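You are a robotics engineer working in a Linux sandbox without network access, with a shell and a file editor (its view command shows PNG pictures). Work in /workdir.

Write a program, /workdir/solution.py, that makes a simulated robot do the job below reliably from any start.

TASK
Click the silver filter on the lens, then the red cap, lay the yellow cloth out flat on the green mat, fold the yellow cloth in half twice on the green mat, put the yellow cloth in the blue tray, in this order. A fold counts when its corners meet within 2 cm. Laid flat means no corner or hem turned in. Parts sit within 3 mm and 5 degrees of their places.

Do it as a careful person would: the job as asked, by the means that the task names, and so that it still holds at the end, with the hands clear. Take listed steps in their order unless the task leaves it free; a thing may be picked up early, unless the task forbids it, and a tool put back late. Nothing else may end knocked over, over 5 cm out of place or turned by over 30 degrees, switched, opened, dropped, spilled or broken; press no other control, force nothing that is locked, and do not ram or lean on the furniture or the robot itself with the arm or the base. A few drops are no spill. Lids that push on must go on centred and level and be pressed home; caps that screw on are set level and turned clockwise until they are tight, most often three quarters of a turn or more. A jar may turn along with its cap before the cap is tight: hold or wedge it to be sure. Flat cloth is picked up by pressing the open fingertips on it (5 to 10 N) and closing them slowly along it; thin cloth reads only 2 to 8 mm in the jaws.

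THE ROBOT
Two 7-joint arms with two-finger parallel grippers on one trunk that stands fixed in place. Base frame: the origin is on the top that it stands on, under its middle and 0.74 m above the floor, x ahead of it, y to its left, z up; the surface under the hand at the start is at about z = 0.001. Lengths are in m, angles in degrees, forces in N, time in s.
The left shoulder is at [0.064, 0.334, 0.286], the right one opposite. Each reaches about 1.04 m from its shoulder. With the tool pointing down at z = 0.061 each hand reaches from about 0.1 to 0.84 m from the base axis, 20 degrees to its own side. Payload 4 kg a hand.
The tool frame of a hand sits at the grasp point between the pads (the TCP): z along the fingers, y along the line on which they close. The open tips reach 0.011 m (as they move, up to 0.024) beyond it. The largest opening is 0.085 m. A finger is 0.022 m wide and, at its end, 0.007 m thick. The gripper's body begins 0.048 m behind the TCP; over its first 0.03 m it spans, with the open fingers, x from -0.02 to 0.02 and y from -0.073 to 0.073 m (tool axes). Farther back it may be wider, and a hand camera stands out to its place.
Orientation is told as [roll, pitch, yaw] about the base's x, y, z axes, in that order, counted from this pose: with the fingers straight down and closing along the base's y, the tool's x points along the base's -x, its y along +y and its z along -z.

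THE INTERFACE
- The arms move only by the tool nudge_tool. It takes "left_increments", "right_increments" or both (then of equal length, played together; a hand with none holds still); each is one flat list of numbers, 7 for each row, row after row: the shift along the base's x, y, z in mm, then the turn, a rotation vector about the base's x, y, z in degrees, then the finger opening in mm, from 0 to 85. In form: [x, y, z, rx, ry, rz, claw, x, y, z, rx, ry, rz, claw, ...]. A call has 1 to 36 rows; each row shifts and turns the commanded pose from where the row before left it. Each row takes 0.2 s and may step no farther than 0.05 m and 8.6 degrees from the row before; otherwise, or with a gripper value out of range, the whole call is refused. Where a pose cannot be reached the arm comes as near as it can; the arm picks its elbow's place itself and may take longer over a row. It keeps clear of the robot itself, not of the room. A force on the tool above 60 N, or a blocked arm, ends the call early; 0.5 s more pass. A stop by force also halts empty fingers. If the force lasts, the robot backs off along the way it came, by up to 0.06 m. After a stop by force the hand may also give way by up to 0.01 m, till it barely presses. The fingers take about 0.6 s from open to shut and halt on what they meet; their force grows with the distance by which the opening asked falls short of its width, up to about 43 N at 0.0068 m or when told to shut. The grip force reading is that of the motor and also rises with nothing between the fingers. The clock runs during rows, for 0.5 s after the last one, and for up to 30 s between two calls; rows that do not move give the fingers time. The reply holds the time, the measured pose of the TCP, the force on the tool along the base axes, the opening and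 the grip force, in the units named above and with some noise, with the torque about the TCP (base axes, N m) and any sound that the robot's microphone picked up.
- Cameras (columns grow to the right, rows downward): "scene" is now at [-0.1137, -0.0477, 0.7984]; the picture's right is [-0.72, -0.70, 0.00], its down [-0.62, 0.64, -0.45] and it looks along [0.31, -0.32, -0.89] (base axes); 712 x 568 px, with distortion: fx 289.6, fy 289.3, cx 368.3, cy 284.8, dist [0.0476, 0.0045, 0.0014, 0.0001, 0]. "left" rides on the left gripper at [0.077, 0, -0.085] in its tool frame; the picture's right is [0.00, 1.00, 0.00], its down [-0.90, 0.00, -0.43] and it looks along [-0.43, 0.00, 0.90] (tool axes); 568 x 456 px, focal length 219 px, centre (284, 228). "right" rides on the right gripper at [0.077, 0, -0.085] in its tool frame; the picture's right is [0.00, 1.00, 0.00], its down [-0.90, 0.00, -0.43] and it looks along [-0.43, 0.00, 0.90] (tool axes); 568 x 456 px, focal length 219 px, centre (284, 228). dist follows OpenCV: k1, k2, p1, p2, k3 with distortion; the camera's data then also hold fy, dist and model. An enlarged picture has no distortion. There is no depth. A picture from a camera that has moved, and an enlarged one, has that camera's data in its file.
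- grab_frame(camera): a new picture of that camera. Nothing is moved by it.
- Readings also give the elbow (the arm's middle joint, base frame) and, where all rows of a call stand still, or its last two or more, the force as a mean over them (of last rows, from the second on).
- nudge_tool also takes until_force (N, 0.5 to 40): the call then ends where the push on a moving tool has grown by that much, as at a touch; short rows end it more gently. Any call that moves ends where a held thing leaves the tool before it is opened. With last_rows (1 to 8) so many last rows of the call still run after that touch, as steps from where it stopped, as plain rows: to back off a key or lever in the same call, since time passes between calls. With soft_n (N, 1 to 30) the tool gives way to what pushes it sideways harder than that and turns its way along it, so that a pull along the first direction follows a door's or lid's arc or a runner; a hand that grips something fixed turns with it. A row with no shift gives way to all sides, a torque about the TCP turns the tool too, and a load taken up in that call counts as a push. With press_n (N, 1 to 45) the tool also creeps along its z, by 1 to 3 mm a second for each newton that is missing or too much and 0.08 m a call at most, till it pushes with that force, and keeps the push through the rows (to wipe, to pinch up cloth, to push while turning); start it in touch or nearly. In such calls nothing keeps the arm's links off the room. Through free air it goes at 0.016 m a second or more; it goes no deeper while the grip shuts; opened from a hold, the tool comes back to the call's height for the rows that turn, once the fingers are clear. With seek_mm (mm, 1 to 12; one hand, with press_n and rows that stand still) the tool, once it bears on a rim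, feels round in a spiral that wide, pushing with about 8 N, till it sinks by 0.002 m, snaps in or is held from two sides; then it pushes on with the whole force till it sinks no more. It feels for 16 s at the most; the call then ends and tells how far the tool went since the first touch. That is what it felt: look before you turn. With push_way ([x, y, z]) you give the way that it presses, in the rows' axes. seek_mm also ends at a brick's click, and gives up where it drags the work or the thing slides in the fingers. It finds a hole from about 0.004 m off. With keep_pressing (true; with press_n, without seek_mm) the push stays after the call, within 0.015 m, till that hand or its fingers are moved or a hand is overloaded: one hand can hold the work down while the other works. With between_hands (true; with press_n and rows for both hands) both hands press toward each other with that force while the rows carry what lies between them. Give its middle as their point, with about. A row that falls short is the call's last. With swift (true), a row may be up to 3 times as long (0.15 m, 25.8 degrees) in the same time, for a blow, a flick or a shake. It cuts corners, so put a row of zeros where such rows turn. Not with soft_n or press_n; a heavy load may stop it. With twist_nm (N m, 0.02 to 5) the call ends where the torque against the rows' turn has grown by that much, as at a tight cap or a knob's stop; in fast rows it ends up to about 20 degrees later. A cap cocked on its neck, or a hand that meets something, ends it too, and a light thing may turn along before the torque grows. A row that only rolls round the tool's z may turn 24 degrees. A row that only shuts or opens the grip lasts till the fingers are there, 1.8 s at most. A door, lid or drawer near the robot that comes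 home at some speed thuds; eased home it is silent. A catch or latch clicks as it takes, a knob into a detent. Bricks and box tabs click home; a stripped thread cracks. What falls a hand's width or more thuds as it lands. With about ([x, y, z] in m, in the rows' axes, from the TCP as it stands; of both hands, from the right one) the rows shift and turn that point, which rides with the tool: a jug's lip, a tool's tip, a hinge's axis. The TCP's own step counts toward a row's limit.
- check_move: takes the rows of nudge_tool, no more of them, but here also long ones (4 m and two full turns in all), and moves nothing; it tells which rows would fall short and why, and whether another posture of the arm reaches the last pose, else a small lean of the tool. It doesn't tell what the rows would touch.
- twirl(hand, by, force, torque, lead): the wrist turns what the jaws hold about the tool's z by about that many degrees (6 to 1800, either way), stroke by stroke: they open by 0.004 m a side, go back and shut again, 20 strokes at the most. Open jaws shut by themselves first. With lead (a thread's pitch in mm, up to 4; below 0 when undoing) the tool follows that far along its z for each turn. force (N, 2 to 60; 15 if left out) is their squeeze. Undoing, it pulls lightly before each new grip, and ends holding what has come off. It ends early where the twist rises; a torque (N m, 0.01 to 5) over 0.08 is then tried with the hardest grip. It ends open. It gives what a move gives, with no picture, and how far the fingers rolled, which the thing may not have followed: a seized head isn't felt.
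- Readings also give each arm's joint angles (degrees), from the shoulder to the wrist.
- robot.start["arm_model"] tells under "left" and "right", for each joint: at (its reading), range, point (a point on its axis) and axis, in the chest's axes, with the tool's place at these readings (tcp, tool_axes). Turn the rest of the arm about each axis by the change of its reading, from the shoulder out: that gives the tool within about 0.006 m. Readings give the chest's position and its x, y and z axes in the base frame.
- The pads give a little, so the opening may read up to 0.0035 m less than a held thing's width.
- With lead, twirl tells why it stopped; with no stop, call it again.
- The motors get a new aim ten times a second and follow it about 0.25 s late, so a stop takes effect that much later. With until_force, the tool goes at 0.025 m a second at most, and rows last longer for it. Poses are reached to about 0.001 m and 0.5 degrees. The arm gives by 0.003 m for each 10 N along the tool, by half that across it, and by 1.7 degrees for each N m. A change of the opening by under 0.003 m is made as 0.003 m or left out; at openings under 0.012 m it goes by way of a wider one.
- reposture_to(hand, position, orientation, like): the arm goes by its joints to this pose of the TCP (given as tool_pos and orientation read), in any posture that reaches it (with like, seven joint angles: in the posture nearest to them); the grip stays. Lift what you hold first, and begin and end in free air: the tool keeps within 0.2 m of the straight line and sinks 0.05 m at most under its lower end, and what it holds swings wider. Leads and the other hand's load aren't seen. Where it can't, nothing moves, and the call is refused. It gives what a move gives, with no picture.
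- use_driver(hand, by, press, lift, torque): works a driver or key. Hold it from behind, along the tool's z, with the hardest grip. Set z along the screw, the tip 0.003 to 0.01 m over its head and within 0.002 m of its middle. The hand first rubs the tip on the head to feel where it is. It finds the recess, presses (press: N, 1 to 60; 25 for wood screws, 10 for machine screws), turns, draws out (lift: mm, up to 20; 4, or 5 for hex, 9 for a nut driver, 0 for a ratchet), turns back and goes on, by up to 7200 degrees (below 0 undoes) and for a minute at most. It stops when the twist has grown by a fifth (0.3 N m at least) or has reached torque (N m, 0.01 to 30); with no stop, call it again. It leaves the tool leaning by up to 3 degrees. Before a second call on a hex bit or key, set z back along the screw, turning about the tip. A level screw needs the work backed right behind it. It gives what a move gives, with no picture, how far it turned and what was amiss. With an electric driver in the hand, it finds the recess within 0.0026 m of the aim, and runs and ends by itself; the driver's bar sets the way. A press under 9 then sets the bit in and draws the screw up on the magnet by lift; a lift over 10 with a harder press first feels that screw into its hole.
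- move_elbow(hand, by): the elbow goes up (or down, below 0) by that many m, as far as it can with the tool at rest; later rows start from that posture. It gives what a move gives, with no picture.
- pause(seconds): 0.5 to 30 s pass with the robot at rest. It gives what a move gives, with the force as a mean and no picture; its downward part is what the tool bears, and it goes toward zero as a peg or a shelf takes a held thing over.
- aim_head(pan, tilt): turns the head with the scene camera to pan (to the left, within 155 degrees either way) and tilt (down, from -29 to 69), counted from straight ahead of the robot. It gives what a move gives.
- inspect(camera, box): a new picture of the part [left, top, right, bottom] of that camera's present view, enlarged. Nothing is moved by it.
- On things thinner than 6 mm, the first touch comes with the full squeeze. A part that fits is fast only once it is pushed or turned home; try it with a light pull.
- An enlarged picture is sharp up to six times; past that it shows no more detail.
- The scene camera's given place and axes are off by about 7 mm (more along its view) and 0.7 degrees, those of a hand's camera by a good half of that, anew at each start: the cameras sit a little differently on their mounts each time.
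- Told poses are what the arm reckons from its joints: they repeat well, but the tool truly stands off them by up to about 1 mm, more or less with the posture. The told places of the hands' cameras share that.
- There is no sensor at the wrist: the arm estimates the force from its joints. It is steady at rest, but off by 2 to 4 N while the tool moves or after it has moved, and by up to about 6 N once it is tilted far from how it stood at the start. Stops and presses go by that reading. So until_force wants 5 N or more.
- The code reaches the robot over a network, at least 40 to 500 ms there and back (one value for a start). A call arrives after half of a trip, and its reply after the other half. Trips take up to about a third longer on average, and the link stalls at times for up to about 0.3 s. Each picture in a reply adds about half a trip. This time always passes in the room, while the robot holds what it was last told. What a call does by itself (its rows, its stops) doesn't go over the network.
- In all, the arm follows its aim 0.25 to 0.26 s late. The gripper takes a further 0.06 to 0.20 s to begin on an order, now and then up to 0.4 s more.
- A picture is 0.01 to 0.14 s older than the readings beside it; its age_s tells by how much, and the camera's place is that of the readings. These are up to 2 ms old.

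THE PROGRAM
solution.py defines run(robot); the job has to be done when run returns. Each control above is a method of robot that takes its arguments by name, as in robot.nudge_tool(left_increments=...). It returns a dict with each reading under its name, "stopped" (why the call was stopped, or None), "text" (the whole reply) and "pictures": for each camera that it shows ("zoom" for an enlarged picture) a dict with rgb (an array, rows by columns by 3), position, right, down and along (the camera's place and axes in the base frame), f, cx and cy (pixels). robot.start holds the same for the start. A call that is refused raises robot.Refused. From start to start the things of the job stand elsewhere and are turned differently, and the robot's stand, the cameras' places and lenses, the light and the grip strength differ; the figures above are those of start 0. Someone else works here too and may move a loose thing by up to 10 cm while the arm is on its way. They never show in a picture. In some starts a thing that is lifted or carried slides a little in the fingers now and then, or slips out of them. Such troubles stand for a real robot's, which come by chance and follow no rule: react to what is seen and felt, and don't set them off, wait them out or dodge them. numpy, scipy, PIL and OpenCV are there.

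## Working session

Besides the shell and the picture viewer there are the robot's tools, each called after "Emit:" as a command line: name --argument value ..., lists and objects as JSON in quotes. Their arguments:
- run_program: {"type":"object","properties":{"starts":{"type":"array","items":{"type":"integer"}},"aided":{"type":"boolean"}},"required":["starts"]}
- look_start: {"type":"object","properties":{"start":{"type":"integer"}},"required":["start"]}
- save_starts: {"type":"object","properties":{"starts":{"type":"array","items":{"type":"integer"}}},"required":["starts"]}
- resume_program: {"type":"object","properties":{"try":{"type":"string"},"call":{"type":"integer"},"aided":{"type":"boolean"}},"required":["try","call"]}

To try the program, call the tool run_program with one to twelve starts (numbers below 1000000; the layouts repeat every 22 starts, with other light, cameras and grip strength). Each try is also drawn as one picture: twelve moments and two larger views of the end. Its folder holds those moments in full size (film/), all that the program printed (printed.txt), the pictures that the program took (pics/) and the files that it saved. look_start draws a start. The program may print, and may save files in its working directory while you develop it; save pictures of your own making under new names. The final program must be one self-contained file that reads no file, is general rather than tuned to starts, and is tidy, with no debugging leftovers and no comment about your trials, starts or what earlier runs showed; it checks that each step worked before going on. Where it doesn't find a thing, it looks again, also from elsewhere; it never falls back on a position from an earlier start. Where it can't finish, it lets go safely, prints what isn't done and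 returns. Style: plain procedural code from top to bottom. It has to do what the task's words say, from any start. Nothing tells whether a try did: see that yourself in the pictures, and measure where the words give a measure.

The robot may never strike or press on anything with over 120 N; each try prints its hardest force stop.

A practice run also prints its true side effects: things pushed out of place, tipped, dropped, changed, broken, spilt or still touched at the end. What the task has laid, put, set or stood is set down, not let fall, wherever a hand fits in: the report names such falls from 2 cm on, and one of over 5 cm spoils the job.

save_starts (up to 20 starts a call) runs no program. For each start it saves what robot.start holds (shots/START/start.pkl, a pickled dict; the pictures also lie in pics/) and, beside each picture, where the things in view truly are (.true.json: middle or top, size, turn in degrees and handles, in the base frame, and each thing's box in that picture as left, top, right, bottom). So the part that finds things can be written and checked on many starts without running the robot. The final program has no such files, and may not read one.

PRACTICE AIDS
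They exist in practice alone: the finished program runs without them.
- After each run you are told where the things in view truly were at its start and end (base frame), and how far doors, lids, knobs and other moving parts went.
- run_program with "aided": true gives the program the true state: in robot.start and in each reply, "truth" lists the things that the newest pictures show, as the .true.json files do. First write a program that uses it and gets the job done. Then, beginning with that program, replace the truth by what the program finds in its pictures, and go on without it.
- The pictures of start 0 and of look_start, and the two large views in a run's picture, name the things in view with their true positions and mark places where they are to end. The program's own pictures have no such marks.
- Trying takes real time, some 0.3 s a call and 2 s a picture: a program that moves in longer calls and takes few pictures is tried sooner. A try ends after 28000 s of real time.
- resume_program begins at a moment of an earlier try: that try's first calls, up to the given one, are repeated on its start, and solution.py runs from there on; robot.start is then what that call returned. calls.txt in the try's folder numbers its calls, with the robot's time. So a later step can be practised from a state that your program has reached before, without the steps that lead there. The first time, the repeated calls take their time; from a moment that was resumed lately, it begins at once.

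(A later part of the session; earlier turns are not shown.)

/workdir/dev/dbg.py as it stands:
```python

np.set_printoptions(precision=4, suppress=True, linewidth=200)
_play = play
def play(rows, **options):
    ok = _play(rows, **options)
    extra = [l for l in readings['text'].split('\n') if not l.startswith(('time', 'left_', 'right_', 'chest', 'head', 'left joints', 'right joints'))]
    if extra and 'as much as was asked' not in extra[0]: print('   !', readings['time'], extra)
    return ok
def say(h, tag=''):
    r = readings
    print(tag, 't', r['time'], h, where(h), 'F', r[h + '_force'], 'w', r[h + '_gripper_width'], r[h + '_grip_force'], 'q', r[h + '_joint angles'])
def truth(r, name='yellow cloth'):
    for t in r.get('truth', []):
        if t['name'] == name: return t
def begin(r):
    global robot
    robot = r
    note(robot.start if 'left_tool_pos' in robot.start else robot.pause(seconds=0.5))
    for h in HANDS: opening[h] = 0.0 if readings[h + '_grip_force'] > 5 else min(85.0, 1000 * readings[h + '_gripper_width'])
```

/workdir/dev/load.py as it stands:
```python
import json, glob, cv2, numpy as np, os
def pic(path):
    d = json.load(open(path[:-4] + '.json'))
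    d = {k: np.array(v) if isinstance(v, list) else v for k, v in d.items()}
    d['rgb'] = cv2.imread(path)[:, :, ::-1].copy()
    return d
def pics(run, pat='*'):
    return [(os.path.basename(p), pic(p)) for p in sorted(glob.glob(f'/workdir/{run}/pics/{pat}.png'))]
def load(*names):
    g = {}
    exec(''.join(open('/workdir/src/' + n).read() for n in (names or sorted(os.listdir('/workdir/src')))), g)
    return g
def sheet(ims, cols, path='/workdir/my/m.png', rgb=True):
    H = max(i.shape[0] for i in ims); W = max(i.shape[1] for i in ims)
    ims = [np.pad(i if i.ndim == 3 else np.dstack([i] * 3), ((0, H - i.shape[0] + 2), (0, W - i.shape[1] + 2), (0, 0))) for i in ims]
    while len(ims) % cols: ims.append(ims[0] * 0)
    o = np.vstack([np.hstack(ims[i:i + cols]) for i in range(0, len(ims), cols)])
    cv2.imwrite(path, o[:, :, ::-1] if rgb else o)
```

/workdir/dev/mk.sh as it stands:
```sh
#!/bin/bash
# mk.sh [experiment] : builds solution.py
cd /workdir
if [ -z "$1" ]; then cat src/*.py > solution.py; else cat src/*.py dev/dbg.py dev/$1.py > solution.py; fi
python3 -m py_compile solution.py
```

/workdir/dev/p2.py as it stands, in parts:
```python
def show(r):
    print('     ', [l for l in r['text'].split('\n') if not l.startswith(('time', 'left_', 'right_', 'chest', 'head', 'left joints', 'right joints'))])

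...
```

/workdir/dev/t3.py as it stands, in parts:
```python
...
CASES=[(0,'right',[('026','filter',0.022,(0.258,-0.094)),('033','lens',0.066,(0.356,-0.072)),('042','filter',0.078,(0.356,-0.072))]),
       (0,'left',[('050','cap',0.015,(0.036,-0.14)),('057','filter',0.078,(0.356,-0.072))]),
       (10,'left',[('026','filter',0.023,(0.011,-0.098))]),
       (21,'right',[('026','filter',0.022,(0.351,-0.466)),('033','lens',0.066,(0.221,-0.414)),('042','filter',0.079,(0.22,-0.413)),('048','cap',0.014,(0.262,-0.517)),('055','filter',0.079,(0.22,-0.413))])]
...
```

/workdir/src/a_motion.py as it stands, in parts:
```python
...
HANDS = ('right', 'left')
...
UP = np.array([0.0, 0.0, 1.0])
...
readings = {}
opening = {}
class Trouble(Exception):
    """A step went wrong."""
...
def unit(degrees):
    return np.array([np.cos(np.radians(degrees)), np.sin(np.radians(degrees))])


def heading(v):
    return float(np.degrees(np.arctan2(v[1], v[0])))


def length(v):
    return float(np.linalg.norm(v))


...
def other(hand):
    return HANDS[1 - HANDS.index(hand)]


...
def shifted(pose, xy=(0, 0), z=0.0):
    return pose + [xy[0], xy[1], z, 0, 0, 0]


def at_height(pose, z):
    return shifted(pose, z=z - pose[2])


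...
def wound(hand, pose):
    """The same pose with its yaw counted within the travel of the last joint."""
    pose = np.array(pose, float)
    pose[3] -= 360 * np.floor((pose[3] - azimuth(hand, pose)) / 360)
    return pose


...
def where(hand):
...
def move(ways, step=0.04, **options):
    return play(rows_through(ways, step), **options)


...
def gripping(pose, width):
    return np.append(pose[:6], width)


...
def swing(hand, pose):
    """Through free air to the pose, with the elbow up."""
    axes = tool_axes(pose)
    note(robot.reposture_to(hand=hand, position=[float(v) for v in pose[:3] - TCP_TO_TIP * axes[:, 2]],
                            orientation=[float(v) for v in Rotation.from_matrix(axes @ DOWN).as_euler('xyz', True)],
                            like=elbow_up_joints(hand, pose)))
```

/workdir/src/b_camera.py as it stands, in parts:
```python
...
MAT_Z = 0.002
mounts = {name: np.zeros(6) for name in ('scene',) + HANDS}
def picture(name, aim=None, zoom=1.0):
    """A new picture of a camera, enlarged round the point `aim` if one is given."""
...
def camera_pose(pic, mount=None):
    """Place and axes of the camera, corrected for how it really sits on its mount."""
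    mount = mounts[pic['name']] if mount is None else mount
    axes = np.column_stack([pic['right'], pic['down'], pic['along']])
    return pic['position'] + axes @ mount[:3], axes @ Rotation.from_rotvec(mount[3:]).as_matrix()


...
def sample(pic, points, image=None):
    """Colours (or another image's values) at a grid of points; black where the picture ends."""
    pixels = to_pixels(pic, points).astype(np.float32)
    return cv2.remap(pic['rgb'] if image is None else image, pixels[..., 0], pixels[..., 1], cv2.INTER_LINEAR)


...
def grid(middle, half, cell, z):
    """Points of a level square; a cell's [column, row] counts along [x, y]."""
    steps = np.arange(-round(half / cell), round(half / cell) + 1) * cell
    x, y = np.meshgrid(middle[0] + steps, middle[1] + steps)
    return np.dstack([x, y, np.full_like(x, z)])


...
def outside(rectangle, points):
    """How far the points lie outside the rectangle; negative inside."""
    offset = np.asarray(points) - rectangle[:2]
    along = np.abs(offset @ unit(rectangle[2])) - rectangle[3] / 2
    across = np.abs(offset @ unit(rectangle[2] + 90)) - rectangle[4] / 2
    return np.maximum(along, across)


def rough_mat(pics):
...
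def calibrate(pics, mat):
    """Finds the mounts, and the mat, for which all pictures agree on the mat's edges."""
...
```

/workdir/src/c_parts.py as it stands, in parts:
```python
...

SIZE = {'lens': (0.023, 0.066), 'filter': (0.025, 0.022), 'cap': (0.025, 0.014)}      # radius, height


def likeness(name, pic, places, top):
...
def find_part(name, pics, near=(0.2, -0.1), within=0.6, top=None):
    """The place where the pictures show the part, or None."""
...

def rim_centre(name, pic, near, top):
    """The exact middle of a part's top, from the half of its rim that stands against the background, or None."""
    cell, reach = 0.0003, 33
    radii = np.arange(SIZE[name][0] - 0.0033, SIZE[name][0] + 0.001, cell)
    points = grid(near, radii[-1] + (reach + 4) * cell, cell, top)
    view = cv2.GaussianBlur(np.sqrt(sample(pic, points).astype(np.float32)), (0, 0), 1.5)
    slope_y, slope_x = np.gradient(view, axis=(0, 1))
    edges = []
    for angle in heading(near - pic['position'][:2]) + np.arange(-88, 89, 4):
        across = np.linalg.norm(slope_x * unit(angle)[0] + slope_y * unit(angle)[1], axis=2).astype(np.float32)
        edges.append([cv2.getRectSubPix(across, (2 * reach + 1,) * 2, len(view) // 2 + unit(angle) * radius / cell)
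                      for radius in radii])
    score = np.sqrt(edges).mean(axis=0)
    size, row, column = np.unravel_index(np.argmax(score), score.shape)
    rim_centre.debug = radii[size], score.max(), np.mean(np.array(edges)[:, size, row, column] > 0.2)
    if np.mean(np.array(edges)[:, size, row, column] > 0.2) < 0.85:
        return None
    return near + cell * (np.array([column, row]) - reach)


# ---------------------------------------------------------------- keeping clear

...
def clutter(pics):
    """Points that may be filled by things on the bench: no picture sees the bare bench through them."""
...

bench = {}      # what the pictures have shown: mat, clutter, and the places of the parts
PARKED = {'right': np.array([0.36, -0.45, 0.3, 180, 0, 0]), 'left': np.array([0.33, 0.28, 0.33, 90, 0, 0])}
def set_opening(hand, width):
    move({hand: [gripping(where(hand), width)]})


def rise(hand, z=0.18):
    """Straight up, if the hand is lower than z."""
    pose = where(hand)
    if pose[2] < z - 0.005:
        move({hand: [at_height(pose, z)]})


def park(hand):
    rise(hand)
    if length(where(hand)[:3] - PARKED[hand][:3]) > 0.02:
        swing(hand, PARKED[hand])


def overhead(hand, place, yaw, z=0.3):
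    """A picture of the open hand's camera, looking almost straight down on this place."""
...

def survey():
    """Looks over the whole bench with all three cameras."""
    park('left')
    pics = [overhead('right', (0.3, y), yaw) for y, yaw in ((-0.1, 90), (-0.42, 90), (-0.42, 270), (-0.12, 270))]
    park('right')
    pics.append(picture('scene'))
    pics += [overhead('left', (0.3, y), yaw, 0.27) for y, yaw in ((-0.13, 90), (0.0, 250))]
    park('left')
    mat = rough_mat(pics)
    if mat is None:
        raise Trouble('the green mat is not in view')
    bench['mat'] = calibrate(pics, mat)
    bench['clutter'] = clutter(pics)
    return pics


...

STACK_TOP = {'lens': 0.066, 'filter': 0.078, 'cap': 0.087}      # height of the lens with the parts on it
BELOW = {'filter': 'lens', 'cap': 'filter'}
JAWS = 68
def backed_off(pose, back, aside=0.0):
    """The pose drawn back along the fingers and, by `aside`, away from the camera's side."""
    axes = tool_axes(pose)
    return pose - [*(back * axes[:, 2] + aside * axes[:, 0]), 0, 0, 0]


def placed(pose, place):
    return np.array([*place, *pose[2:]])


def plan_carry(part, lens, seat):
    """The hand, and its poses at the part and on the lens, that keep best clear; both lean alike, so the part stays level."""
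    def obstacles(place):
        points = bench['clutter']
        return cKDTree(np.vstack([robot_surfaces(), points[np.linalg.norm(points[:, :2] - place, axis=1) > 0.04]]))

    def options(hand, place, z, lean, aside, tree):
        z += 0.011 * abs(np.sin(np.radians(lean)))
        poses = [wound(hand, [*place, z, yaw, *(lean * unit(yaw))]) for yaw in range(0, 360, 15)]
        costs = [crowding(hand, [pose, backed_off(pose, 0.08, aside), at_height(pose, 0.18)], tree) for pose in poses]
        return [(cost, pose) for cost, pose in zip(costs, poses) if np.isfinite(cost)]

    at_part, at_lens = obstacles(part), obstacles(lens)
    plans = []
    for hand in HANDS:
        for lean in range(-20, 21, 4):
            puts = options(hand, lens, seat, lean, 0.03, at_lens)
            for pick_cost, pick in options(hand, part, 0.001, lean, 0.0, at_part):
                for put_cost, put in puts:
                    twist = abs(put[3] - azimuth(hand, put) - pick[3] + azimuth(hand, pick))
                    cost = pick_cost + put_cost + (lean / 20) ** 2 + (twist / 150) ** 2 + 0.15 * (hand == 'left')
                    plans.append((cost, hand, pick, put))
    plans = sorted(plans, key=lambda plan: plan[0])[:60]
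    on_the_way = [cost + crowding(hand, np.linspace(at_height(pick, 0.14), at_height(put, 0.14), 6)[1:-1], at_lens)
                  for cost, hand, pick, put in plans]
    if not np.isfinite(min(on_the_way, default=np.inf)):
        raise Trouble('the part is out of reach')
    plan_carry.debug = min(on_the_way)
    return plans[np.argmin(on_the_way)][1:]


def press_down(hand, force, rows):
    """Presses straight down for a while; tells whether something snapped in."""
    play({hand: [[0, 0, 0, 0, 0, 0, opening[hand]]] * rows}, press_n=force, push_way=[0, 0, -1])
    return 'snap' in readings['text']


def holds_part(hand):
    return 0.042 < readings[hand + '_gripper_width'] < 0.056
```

View /workdir/my/m.png

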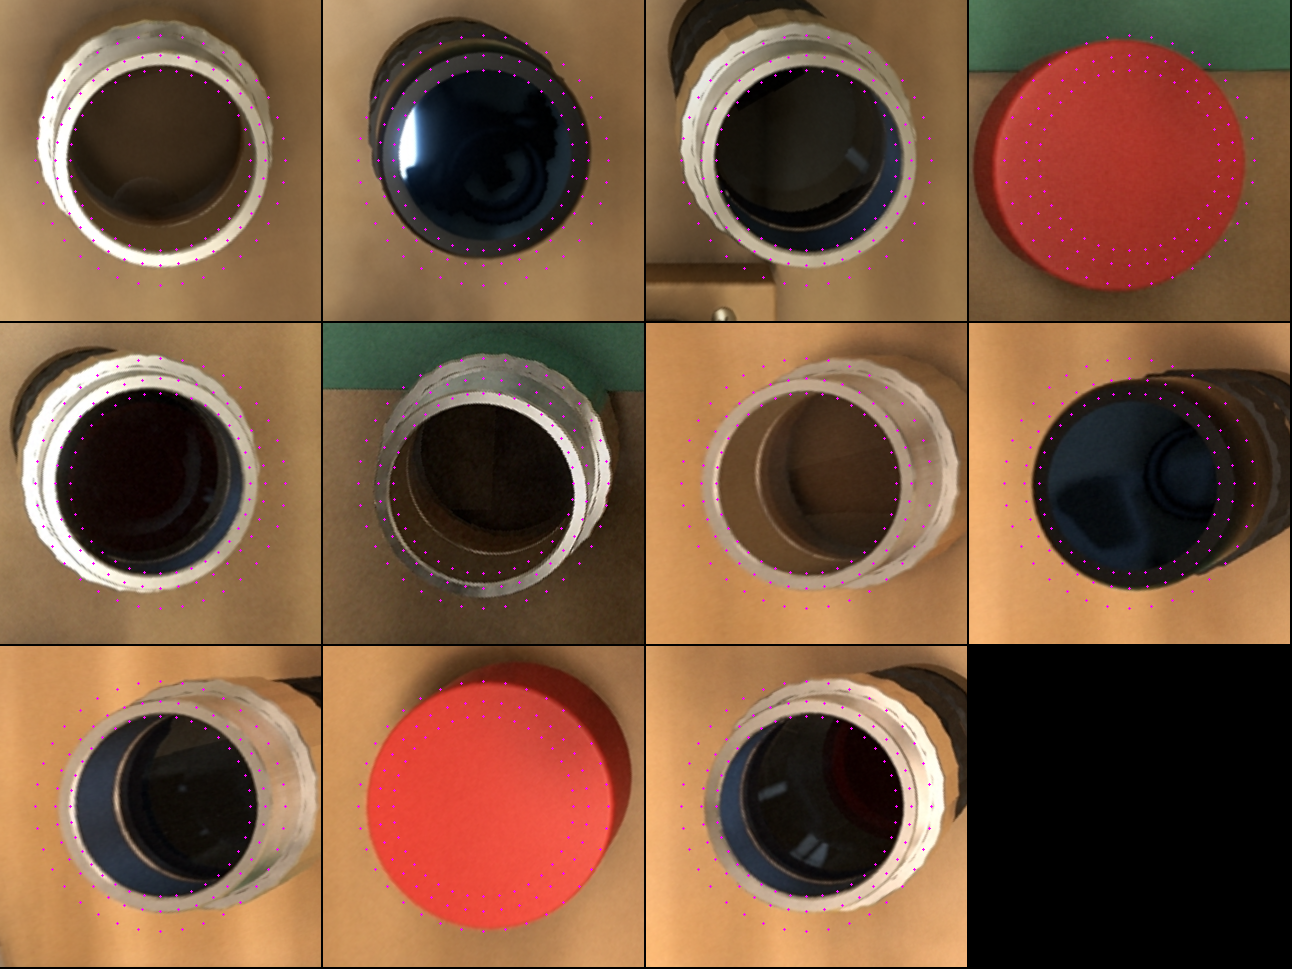

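```bash
cd /workdir && python3 - <<'EOF'
p='src/c_parts.py'
s=open(p).read()
a=s.index('def rim_centre'); b=s.index('# ---------------------------------------------------------------- keeping clear')
s=s[:a]+'''def rim_centre(name, pic, near):
    """The exact middle of a part's top, near this point, or None; the rim's size tells how far away it is."""
    cell, half = 0.00025, 0.04
    view = cv2.GaussianBlur(np.sqrt(sample(pic, grid(near, half, cell, near[2])).astype(np.float32)), (0, 0), 1.6)
    slopes = np.gradient(view, axis=(1, 0))
    camera = camera_pose(pic)[0]
    marks = np.array([radius * unit(heading(near - camera) + angle)
                      for radius, arc in RIMS[name] for angle in np.arange(-arc + 2, arc, 4)])
    outward = marks / np.linalg.norm(marks, axis=1, keepdims=True)

    best = np.array([0.0, 0.0, 1.0])      # shift along x and y, and scale
    for steps, step in (((16, 16, 4), (6e-4, 6e-4, 0.02)), ((4, 4, 5), (2e-4, 2e-4, 0.005)), ((3, 3, 4), (6e-5, 6e-5, 0.0012))):
        tries = best + np.mgrid[[slice(-n, n + 1) for n in steps]].reshape(3, -1).T * step
        cells = np.float32((tries[:, None, :2] + tries[:, None, 2:] * marks + half) / cell)
        across = sum(cv2.remap(slope, cells, None, cv2.INTER_CUBIC) * part[:, None] for slope, part in zip(slopes, outward.T))
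        edges = np.linalg.norm(across, axis=2)
        pick = np.argmax(np.sqrt(edges).mean(axis=1))
        best = tries[pick]
    rim_centre.debug = best[2], np.mean(edges[pick] > 0.12), np.percentile(edges[pick], 30)
    if np.mean(edges[pick] > 0.12) < 0.7:
        return None
    return camera + (near + [best[0], best[1], 0] - camera) / best[2]


'''+s[b:]
s=s.replace('''# radius, height
''','''# radius, height
RIMS = {'lens': [(0.0212, 90)], 'filter': [(0.0185, 180), (0.0213, 70)], 'cap': [(0.025, 180)]}      # radius, half arc
''')
open(p,'w').write(s)
EOF
cat > dev/t4.py <<'EOF'
from t3 import *
for s,h,L in CASES:
    P=[dict(p,name=n[4:-4]) for n,p in pics(f'runs/039_start{s}') if 'zoom' not in n][:10]
    for m in mounts: mounts[m]=np.zeros(6)
    print(calibrate(P,rough_mat(P)),mounts[h])
    for f,n,top,c in L:
        q=dict(pic(f'/workdir/runs/039_start{s}/pics/{f}_zoom.png'),name=h); c=np.array([*c,top]); t0=time.time()
        r=rim_centre(n,q,c+[0.003,0.004,0]); d=np.array(rim_centre.debug)
        r2=rim_centre(n,q,c+[0.035,0.04,0]); 
        print('  ',n,None if r is None else (r-c)*1000,d,'false:',np.array(rim_centre.debug),'%.1f'%(time.time()-t0))
EOF
cd dev; python3 t4.py
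```

```text
[ 0.2286 -0.4314 -0.0517  0.5198  0.5404] [ 0.0004  0.0014  0.0016  0.007  -0.0051  0.0074]
   filter [-0.0379 -0.9476  1.8471] [1.0112 1.     1.8175] false: [0.9338 0.312  0.0175] 0.5
   lens [-0.1331 -1.7924  1.5294] [1.0086 1.     1.5104] false: [0.9176 0.3556 0.0407] 0.2
   filter [ 0.251  -0.5562  1.202 ] [1.0076 1.     1.7378] false: [0.9812 0.144  0.0194] 0.4
[ 0.2286 -0.4314 -0.0517  0.5198  0.5404] [-0.0024 -0.0081 -0.0071 -0.004   0.0066 -0.0003]
   cap [-2.6231 -3.2025 -0.8973] [0.995  1.     0.5854] false: [0.935  0.1333 0.0332] 0.3
   filter [ 0.1579 -3.8413  0.4876] [1.0026 0.992  1.7765] false: [0.9302 0.248  0.0312] 0.4
[ 0.2285 -0.379   0.1509  0.5189  0.5392] [ 0.0048 -0.003  -0.0031  0.0046 -0.0107 -0.0061]
   filter [-2.6723  1.8168 -1.8426] [0.9888 0.984  1.162 ] false: [1.0738 0.152  0.0442] 0.4
[ 0.1724 -0.0699 -0.0175  0.5182  0.5385] [ 0.0037  0.0053  0.0047 -0.0027 -0.0014 -0.0022]
   filter [-0.296   0.3469 -0.3711] [0.9974 1.     1.302 ] false: [0.9162 0.128  0.0169] 0.5
   lens [ 0.2147  0.6555 -1.6705] [0.9898 1.     2.4792] false: [0.95   0.2667 0.0231] 0.1
   filter [-0.238   0.2095 -0.8488] [0.9938 1.     2.1392] false: [0.8976 0.232  0.0132] 0.3
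   cap [-0.1537  1.3492 -2.0018] [0.9874 1.     0.7165] false: [1.08   0.1889 0.0186] 0.3
   filter [ 0.4228  0.1657 -0.4478] [0.9974 1.     1.174 ] false: [0.935  0.184  0.0161] 0.4
```

```bash
cd /workdir && python3 - <<'EOF'
p='src/c_parts.py'
s=open(p).read()
s=s.replace("    rim_centre.debug = best[2], np.mean(edges[pick] > 0.12), np.percentile(edges[pick], 30)\n","")
s=s.replace("np.mean(edges[pick] > 0.12) < 0.7","np.mean(edges[pick] > 0.15) < 0.75")
s=s.replace("    plan_carry.debug = min(on_the_way)\n","")
s=s.replace('''def survey():
    """Looks over the whole bench with all three cameras."""
    park('left')
    pics = [overhead('right', (0.3, y), yaw) for y, yaw in ((-0.1, 90), (-0.42, 90), (-0.42, 270), (-0.12, 270))]
    park('right')
    pics.append(picture('scene'))
    pics += [overhead('left', (0.3, y), yaw, 0.27) for y, yaw in ((-0.13, 90), (0.0, 250))]
    park('left')
    mat = rough_mat(pics)
    if mat is None:
        raise Trouble('the green mat is not in view')
    bench['mat'] = calibrate(pics, mat)
    bench['clutter'] = clutter(pics)
    return pics
''','''def survey():
    """Looks over the whole bench with all three cameras."""
    park('left')
    pics = [overhead('right', (0.3, y), yaw) for y, yaw in ((-0.1, 90), (-0.42, 90), (-0.42, 270), (-0.12, 270))]
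    park('right')
    pics.append(picture('scene'))
    pics += [overhead('left', (0.3, y), yaw, 0.27) for y, yaw in ((-0.18, 90), (-0.18, 180), (-0.03, 250))]
    park('left')
    mat = rough_mat(pics)
    if mat is None:
        raise Trouble('the green mat is not in view')
    bench.update(mat=calibrate(pics, mat), clutter=clutter(pics), pics=pics)
''')
s=s.replace("bench = {}      # what the pictures have shown: mat, clutter, and the places of the parts","bench = {}      # the last look round: its pictures, the mat and the clutter; later also the lens")
s=s.replace('''def plan_carry(part, lens, seat):''','''def plan_carry(part, lens):''')
s=s.replace('''both lean alike, so the part stays level."""''','''both lean alike, so the part stays level.

    `part` and `lens` are the fingertips' places."""''')
s=s.replace("points[:, :2] - place, axis=1)","points[:, :2] - place[:2], axis=1)")
s=s.replace('''    def options(hand, place, z, lean, aside, tree):
        z += 0.011 * abs(np.sin(np.radians(lean)))
        poses = [wound(hand, [*place, z, yaw, *(lean * unit(yaw))]) for yaw in range(0, 360, 15)]''','''    def options(hand, place, lean, aside, tree):
        tip = place + 0.011 * abs(np.sin(np.radians(lean))) * UP
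        poses = [wound(hand, [*tip, yaw, *(lean * unit(yaw))]) for yaw in range(0, 360, 15)]''')
s=s.replace("options(hand, lens, seat, lean, 0.03, at_lens)","options(hand, lens, lean, 0.03, at_lens)").replace("options(hand, part, 0.001, lean, 0.0, at_part)","options(hand, part, lean, 0.0, at_part)")
s=s.replace("return np.array([*place, *pose[2:]])","return np.array([*place[:2], *pose[2:]])")
s=s.replace("'cap': 0.087}","'cap': 0.082}")
s=s[:s.index('def press_down')]+'''def press_down(hand, force, rows):
    """Presses straight down for a while; tells whether something snapped in."""
    play({hand: [[0, 0, 0, 0, 0, 0, opening[hand]]] * rows}, press_n=force, push_way=[0, 0, -1])
    return 'snap' in readings['text']


def look_at(name, hand, near):
    return rim_centre(name, picture(hand, near, 3), np.array(near))


def holds_part(hand):
    return 0.042 < readings[hand + '_gripper_width'] < 0.056


def lower_gently(hand, pose):
    move({hand: [shifted(pose, z=0.03)]})
    move({hand: [pose]}, step=0.005, until_force=10)


def locate_parts(name):
    """The middles of the tops of this part and of the one that it goes on, from the last look round."""
    below, pics = BELOW[name], bench['pics']
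    lens = bench['lens'] if 'lens' in bench else find_part(below, pics, top=STACK_TOP[below])
    part = find_part(name, pics)
    if part is not None and lens is not None:
        return np.append(part, SIZE[name][1] + MAT_Z * (outside(bench['mat'], part) < 0)), np.append(lens, STACK_TOP[below])
    part = find_part(name, pics, top=STACK_TOP[name] + 0.003)
    if part is None:
        raise Trouble(f'the {name} or the lens is not in view')
    return np.append(part, STACK_TOP[name] + 0.003), np.append(part, STACK_TOP[below])


def click_on(name):
    height = SIZE[name][1] - 0.001
    part, lens = locate_parts(name)
    bench.pop('lens', None)
    hand, pick, put = plan_carry(part - height * UP, np.append(lens[:2], STACK_TOP[name] - height))
    park(other(hand))
    rise(hand)
    swing(hand, at_height(pick, 0.18))

    move({hand: [gripping(backed_off(pick, 0.08), JAWS)]})
    part = look_at(name, hand, part)
    if part is None:
        raise Trouble(f'the {name} is no longer where it was')
    pick = placed(pick, part)
    lower_gently(hand, pick)
    set_opening(hand, 0)
    grip_to_top = part[2] - where(hand)[2]
    if not holds_part(hand):
        set_opening(hand, JAWS)
        raise Trouble(f'the fingers missed the {name}')

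    over = backed_off(put, 0.08, 0.03)
    move({hand: [at_height(pick, 0.14), at_height(over, 0.14), over]}, step=0.025)
    held = look_at(name, hand, where(hand)[:3] + grip_to_top * UP) if holds_part(hand) else None
    lens = look_at(BELOW[name], hand, lens)
    if held is None or lens is None:
        if holds_part(hand):
            move({hand: [at_height(over, 0.14), at_height(pick, 0.14)]}, step=0.025)
            lower_gently(hand, shifted(pick, z=-0.001))
        set_opening(hand, JAWS)
        raise Trouble(f'the {name} has slipped or the lens has moved')
    put = shifted(where(hand), (lens - held)[:2], lens[2] - held[2] + SIZE[name][1])
    move({hand: [shifted(put, z=0.025), shifted(put, z=0.004)]}, step=0.015)
    snapped = press_down(hand, 20, 10)
    set_opening(hand, JAWS)

    put = placed(at_height(put, STACK_TOP[name]), lens)
    for _ in range(2):
        move({hand: [backed_off(put, 0.07)]})
        top = look_at(name, hand, put[:3])
        if top is None or length((top - lens)[:2]) > 0.0035:
            raise Trouble(f'the {name} is not centred on the lens')
        if snapped:
            bench['lens'] = top[:2]
            return
        low_corner = 0.008 * np.clip(put[4:] @ unit(put[3]) / 3, -1, 1) * unit(put[3])
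        move({hand: [gripping(shifted(placed(put, top), low_corner, z), 36) for z in (0.04, 0.012)]})
        snapped = press_down(hand, 32, 12) or abs(where(hand)[2] - STACK_TOP[name]) < 0.003
        move({hand: [gripping(shifted(put, z=0.02), 36), gripping(shifted(put, z=0.03), JAWS)]})
    raise Trouble(f'the {name} has not clicked home')
'''
open(p,'w').write(s)
EOF
cat >> dev/dbg.py <<'EOF'
def trace(name, show=None):
    f = globals()[name]
    def w(*a, **k):
        r = f(*a, **k)
        print('  %.0f' % readings.get('time', 0), name, show(r, *a, **k) if show else r)
        return r
    globals()[name] = w
EOF
cat > dev/q2.py <<'EOF'
def run(r):
    begin(r)
    trace('look_at', lambda r, n, h, near: (n, h, None if r is None else ((r - near) * 1000).round(1).tolist()))
    trace('plan_carry', lambda r, *a: (r[0], r[1].round(3).tolist(), r[2].round(3).tolist()))
    trace('press_down', lambda r, h, f, n: (r, f, where(h)[:3], readings[h + '_force']))
    survey()
    for n in ('filter', 'cap'):
        for k in range(3):
            try:
                click_on(n); break
            except Trouble as e:
                print('TROUBLE', e)
                for h in HANDS: rise(h)
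                survey()
    for h in HANDS: rise(h)
EOF
dev/mk.sh q2
```

```text
(no output)
```

Emit:
run_program --starts '[0,10,21,4]'

```text
start 0: the program ran to its end; ended at 133 s after 54 calls; force stops 0; side effects: none; picture: runs/040_start0/film.png
truly, at the start (base frame, m): zoom lens middle [0.356, -0.072, 0.033], turned 12.0 degrees; silver filter middle [0.258, -0.094, 0.011], turned -125.0 degrees; red cap middle [0.036, -0.14, 0.008], turned 4.0 degrees; yellow cloth middle [0.236, -0.431, 0.012], its own corners [[0.076, -0.447, 0.014], [0.157, -0.63, 0.003], [0.346, -0.377, 0.003], [0.374, -0.277, 0.01]], 43% lying open; green mat top [0.228, -0.43, 0.002], turned 90.0 degrees; lens tray top [0.14, -0.83, 0.004], turned -93.0 degrees; dust blower middle [0.568, -0.37, 0.063], turned 90.0 degrees; white stock carton middle [0.558, -0.6, 0.038], turned -84.0 degrees; dusting brush middle [0.548, -0.481, 0.004], turned -65.0 degrees; white stock carton middle [0.57, -0.678, 0.038], turned -93.0 degrees; white stock carton middle [0.563, -0.24, 0.03], turned -86.0 degrees; white stock carton middle [0.558, -0.756, 0.038], turned -88.0 degrees
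truly, at the end (base frame, m): zoom lens middle [0.356, -0.072, 0.033], turned 12.0 degrees; silver filter middle [0.356, -0.072, 0.067], turned -140.0 degrees; red cap middle [0.356, -0.072, 0.075], turned 54.0 degrees; yellow cloth middle [0.236, -0.431, 0.012], its own corners [[0.076, -0.447, 0.014], [0.157, -0.63, 0.003], [0.346, -0.377, 0.003], [0.374, -0.277, 0.01]], 43% lying open; green mat top [0.228, -0.43, 0.002], turned 90.0 degrees; lens tray top [0.14, -0.83, 0.004], turned -93.0 degrees; white stock carton middle [0.563, -0.24, 0.03], turned -86.0 degrees; blue patch plug middle [0.138, 0.095, 0.008], turned -25.0 degrees; dust blower middle [0.568, -0.37, 0.063], turned 90.0 degrees; green patch plug middle [0.103, 0.12, 0.008], turned -25.0 degrees; dusting brush middle [0.548, -0.481, 0.004], turned -65.0 degrees; yellow patch plug middle [0.068, 0.075, 0.008], turned -25.0 degrees; white stock carton middle [0.558, -0.6, 0.038], turned -84.0 degrees; white stock carton middle [0.57, -0.678, 0.038], turned -93.0 degrees; white patch plug middle [0.033, 0.13, 0.008], turned -25.0 degrees; red patch plug middle [-0.002, 0.085, 0.008], turned -25.0 degrees
  59 plan_carry ('right', [0.258, -0.094, 0.001, 135.0, -0.0, 0.0], [0.357, -0.073, 0.057, 120.0, -0.0, 0.0])
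  72 look_at ('filter', 'right', [1.4, -1.7, 2.9])
  81 look_at ('filter', 'right', [-0.6, -0.9, 0.7])
  81 look_at ('lens', 'right', [0.1, -1.3, 1.7])
  86 press_down (False, 20, array([ 0.3582, -0.0733,  0.0582]), [-5.5, -4.6, 20.0])
  90 look_at ('filter', 'right', [0.9, 0.5, 4.0])
   ! 94.2 ['heard: snap']
  94 press_down (True, 32, array([ 0.3583, -0.0727,  0.0767]), [-7.2, -5.0, 30.6])
  97 look_at ('filter', 'right', [0.7, 0.1, 3.1])
  97 plan_carry ('left', [0.033, -0.142, 0.001, 0.0, 0.0, 0.0], [0.357, -0.074, 0.069, 45.0, 0.0, 0.0])
  112 look_at ('cap', 'left', [1.5, 3.6, 1.8])
  123 look_at ('cap', 'left', [-0.7, 1.1, 1.4])
  123 look_at ('filter', 'left', [-3.4, 1.3, 2.7])
   ! 128.5 ['heard: snap']
  128 press_down (True, 20, array([ 0.3553, -0.0738,  0.0673]), [-2.1, 4.4, 18.3])
  131 look_at ('cap', 'left', [-0.1, 0.7, 0.9])

start 10: the program ran to its end; ended at 134 s after 49 calls; force stops 0; side effects: none; picture: runs/040_start10/film.png
truly, at the start (base frame, m): zoom lens middle [0.255, -0.07, 0.033], turned -179.0 degrees; silver filter middle [0.011, -0.098, 0.012], turned 156.0 degrees; red cap middle [0.167, 0.002, 0.007], turned 136.0 degrees; yellow cloth middle [0.239, -0.358, 0.012], its own corners [[0.098, -0.435, 0.015], [0.244, -0.572, 0.003], [0.32, -0.267, 0.003], [0.307, -0.163, 0.01]], 43% lying open; green mat top [0.228, -0.38, 0.002], turned 90.0 degrees; lens tray top [0.137, -0.777, 0.004], turned -89.0 degrees; white stock carton middle [0.558, -0.55, 0.038], turned -84.0 degrees; dusting brush middle [0.549, -0.431, 0.004], turned -65.0 degrees; dust blower middle [0.568, -0.32, 0.063], turned 90.0 degrees; white stock carton middle [0.57, -0.628, 0.038], turned -93.0 degrees; white stock carton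 middle [0.558, -0.706, 0.038], turned -88.0 degrees; white stock carton middle [0.563, -0.19, 0.03], turned -86.0 degrees; white stock carton middle [0.57, -0.784, 0.038], turned -99.0 degrees
truly, at the end (base frame, m): zoom lens middle [0.257, -0.071, 0.033], turned -180.0 degrees; silver filter middle [0.257, -0.071, 0.067], turned -176.0 degrees; red cap middle [0.257, -0.071, 0.075], turned 119.0 degrees; yellow cloth middle [0.239, -0.358, 0.012], its own corners [[0.098, -0.435, 0.015], [0.244, -0.572, 0.003], [0.32, -0.267, 0.003], [0.307, -0.163, 0.01]], 43% lying open; green mat top [0.228, -0.38, 0.002], turned 90.0 degrees; lens tray top [0.137, -0.777, 0.004], turned -89.0 degrees; blue patch plug middle [0.138, 0.145, 0.008], turned -25.0 degrees; yellow patch plug middle [0.068, 0.125, 0.008], turned -25.0 degrees; wiring chart middle [0.517, 0.365, 0.133], turned -90.0 degrees; green patch plug middle [0.103, 0.17, 0.008], turned -25.0 degrees; white stock carton middle [0.563, -0.19, 0.03], turned -86.0 degrees; red patch plug middle [-0.002, 0.135, 0.008], turned -25.0 degrees; white patch plug middle [0.033, 0.18, 0.008], turned -25.0 degrees; dust blower middle [0.568, -0.32, 0.063], turned 90.0 degrees
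  61 plan_carry ('left', [0.01, -0.098, 0.002, 120.0, -2.0, 3.464], [0.255, -0.07, 0.058, 150.0, -3.464, 2.0])
  75 look_at ('filter', 'left', [0.8, 3.0, -1.8])
  85 look_at ('filter', 'left', [2.7, 0.5, 3.8])
  85 look_at ('lens', 'left', [-0.2, 1.8, 0.0])
   ! 91.5 ['heard: snap']
  92 press_down (True, 20, array([ 0.252 , -0.0688,  0.0534]), [-4.4, 5.1, 19.8])
  95 look_at ('filter', 'left', [1.1, -1.0, 0.4])
  95 plan_carry ('right', [0.166, 0.003, 0.001, 165.0, -0.0, 0.0], [0.256, -0.069, 0.069, 150.0, -0.0, 0.0])
  113 look_at ('cap', 'right', [0.4, 0.8, -2.7])
  122 look_at ('cap', 'right', [0.5, 0.3, 1.1])
  122 look_at ('filter', 'right', [0.7, -0.5, 0.0])
   ! 128.6 ['heard: snap']
  129 press_down (True, 20, array([ 0.2562, -0.0697,  0.0718]), [-1.9, -3.0, 19.6])
  132 look_at ('cap', 'right', [-1.0, 0.5, -1.7])

start 21: the program ran to its end; ended at 117 s after 53 calls; force stops 0; side effects: none; picture: runs/040_start21/film.png
truly, at the start (base frame, m): zoom lens middle [0.221, -0.414, 0.033], turned -91.0 degrees; silver filter middle [0.351, -0.466, 0.011], turned 24.0 degrees; red cap middle [0.262, -0.517, 0.007], turned 67.0 degrees; yellow cloth middle [0.142, -0.064, 0.012], its own corners [[0.24, 0.064, 0.015], [0.051, 0.131, 0.003], [0.105, -0.181, 0.003], [0.16, -0.269, 0.011]], 43% lying open; green mat top [0.172, -0.07, 0.002], turned -90.0 degrees; lens tray top [0.306, 0.344, 0.004], turned 88.0 degrees; red patch plug middle [0.402, -0.585, 0.008], turned 155.0 degrees; white patch plug middle [0.367, -0.63, 0.008], turned 155.0 degrees; yellow patch plug middle [0.332, -0.575, 0.008], turned 155.0 degrees; green patch plug middle [0.297, -0.62, 0.008], turned 155.0 degrees; blue patch plug middle [0.262, -0.595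, 0.008], turned 155.0 degrees
truly, at the end (base frame, m): zoom lens middle [0.221, -0.416, 0.033], turned -91.0 degrees; silver filter middle [0.221, -0.416, 0.067], turned 22.0 degrees; red cap middle [0.221, -0.416, 0.075], turned 82.0 degrees; yellow cloth middle [0.142, -0.064, 0.012], its own corners [[0.24, 0.064, 0.015], [0.051, 0.131, 0.003], [0.105, -0.181, 0.003], [0.16, -0.269, 0.011]], 43% lying open; green mat top [0.172, -0.07, 0.002], turned -90.0 degrees; lens tray top [0.306, 0.344, 0.004], turned 88.0 degrees; blue patch plug middle [0.262, -0.595, 0.008], turned 155.0 degrees; yellow patch plug middle [0.332, -0.575, 0.008], turned 155.0 degrees; green patch plug middle [0.297, -0.62, 0.008], turned 155.0 degrees; red patch plug middle [0.402, -0.585, 0.008], turned 155.0 degrees; white patch plug middle [0.367, -0.63, 0.008], turned 155.0 degrees; blue tray middle [0.306, 0.344, 0.014], turned 88.0 degrees
  60 plan_carry ('right', [0.351, -0.465, 0.004, 165.0, -15.455, 4.141], [0.223, -0.413, 0.06, 165.0, -15.455, 4.141])
  68 look_at ('filter', 'right', [0.5, -0.9, -0.4])
  76 look_at ('filter', 'right', [-0.4, 0.1, 0.3])
  76 look_at ('lens', 'right', [-1.0, -1.0, -1.7])
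  82 press_down (False, 20, array([ 0.2229, -0.414 ,  0.0596]), [-0.3, 0.4, 17.1])
  85 look_at ('filter', 'right', [0.1, 0.2, 0.3])
   ! 89.8 ['heard: snap']
  90 press_down (True, 32, array([ 0.2155, -0.4079,  0.0759]), [2.4, 10.6, 29.6])
  92 look_at ('filter', 'right', [-0.6, -1.7, -0.9])
  92 plan_carry ('right', [0.263, -0.518, 0.003, 135.0, -8.485, 8.485], [0.221, -0.415, 0.071, 150.0, -10.392, 6.0])
  98 look_at ('cap', 'right', [-1.1, 2.0, -2.0])
  106 look_at ('cap', 'right', [0.5, -0.1, 0.7])
  106 look_at ('filter', 'right', [0.4, 0.1, -0.8])
   ! 112.2 ['heard: snap']
  112 press_down (True, 20, array([ 0.2216, -0.4156,  0.0718]), [-0.9, 0.7, 21.3])
  115 look_at ('cap', 'right', [-0.7, -0.2, -1.1])

start 4: the program ran to its end; ended at 130 s after 54 calls; force stops 0; side effects: none; picture: runs/040_start4/film.png
truly, at the start (base frame, m): zoom lens middle [0.031, -0.12, 0.033], turned -42.0 degrees; silver filter middle [0.328, -0.086, 0.011], turned -64.0 degrees; red cap middle [0.101, -0.037, 0.007], turned -78.0 degrees; yellow cloth middle [0.281, -0.451, 0.012], its own corners [[0.162, -0.557, 0.015], [0.334, -0.659, 0.003], [0.341, -0.345, 0.003], [0.305, -0.246, 0.011]], 42% lying open; green mat top [0.228, -0.43, 0.002], turned 90.0 degrees; lens tray top [0.108, -0.834, 0.004], turned -89.0 degrees; white stock carton middle [0.558, -0.6, 0.038], turned -84.0 degrees; dust blower middle [0.568, -0.37, 0.063], turned 90.0 degrees; dusting brush middle [0.548, -0.481, 0.004], turned -65.0 degrees; white stock carton middle [0.57, -0.678, 0.038], turned -93.0 degrees; white stock carton middle [0.563, -0.24, 0.03], turned -86.0 degrees; white stock carton middle [0.558, -0.756, 0.038], turned -88.0 degrees; wiring chart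 middle [0.517, 0.315, 0.133], turned -90.0 degrees
truly, at the end (base frame, m): zoom lens middle [0.032, -0.12, 0.033], turned -43.0 degrees; silver filter middle [0.032, -0.12, 0.067], turned -98.0 degrees; red cap middle [0.032, -0.12, 0.075], turned -48.0 degrees; yellow cloth middle [0.281, -0.451, 0.012], its own corners [[0.162, -0.557, 0.015], [0.334, -0.659, 0.003], [0.341, -0.345, 0.003], [0.305, -0.246, 0.011]], 42% lying open; green mat top [0.228, -0.43, 0.002], turned 90.0 degrees; lens tray top [0.108, -0.834, 0.004], turned -89.0 degrees; yellow patch plug middle [0.068, 0.075, 0.008], turned -25.0 degrees; red patch plug middle [-0.002, 0.085, 0.008], turned -25.0 degrees; blue patch plug middle [0.138, 0.095, 0.008], turned -25.0 degrees; green patch plug middle [0.103, 0.12, 0.008], turned -25.0 degrees; white patch plug middle [0.033, 0.13, 0.008], turned -25.0 degrees; wiring chart middle [0.517, 0.315, 0.133], turned -90.0 degrees
  60 plan_carry ('left', [0.328, -0.087, 0.001, 30.0, 0.0, 0.0], [0.032, -0.12, 0.057, 0.0, 0.0, 0.0])
  70 look_at ('filter', 'left', [1.5, 0.0, -1.3])
  80 look_at ('filter', 'left', [0.2, -0.9, 0.7])
  80 look_at ('lens', 'left', [-0.5, -0.4, -0.9])
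  86 press_down (False, 20, array([ 0.0321, -0.1211,  0.053 ]), [-0.5, 1.8, 15.7])
  90 look_at ('filter', 'left', [0.7, -0.5, -0.9])
   ! 94.5 ['heard: snap']
  94 press_down (True, 32, array([ 0.0318, -0.1223,  0.0762]), [0.3, 5.6, 31.8])
  97 look_at ('filter', 'left', [1.1, -0.5, -2.3])
  97 plan_carry ('right', [0.1, -0.039, 0.004, 180.0, -16.0, 0.0], [0.033, -0.121, 0.072, 210.0, -13.856, -8.0])
  111 look_at ('cap', 'right', [-0.8, 2.4, -2.5])
  120 look_at ('cap', 'right', [-1.2, 0.1, -0.3])
  120 look_at ('filter', 'right', [-2.1, 1.3, -0.4])
   ! 126.0 ['heard: snap']
  126 press_down (True, 20, array([ 0.0309, -0.1201,  0.0728]), [-1.0, -2.0, 19.9])
  129 look_at ('cap', 'right', [-0.9, -0.2, -2.0])
```

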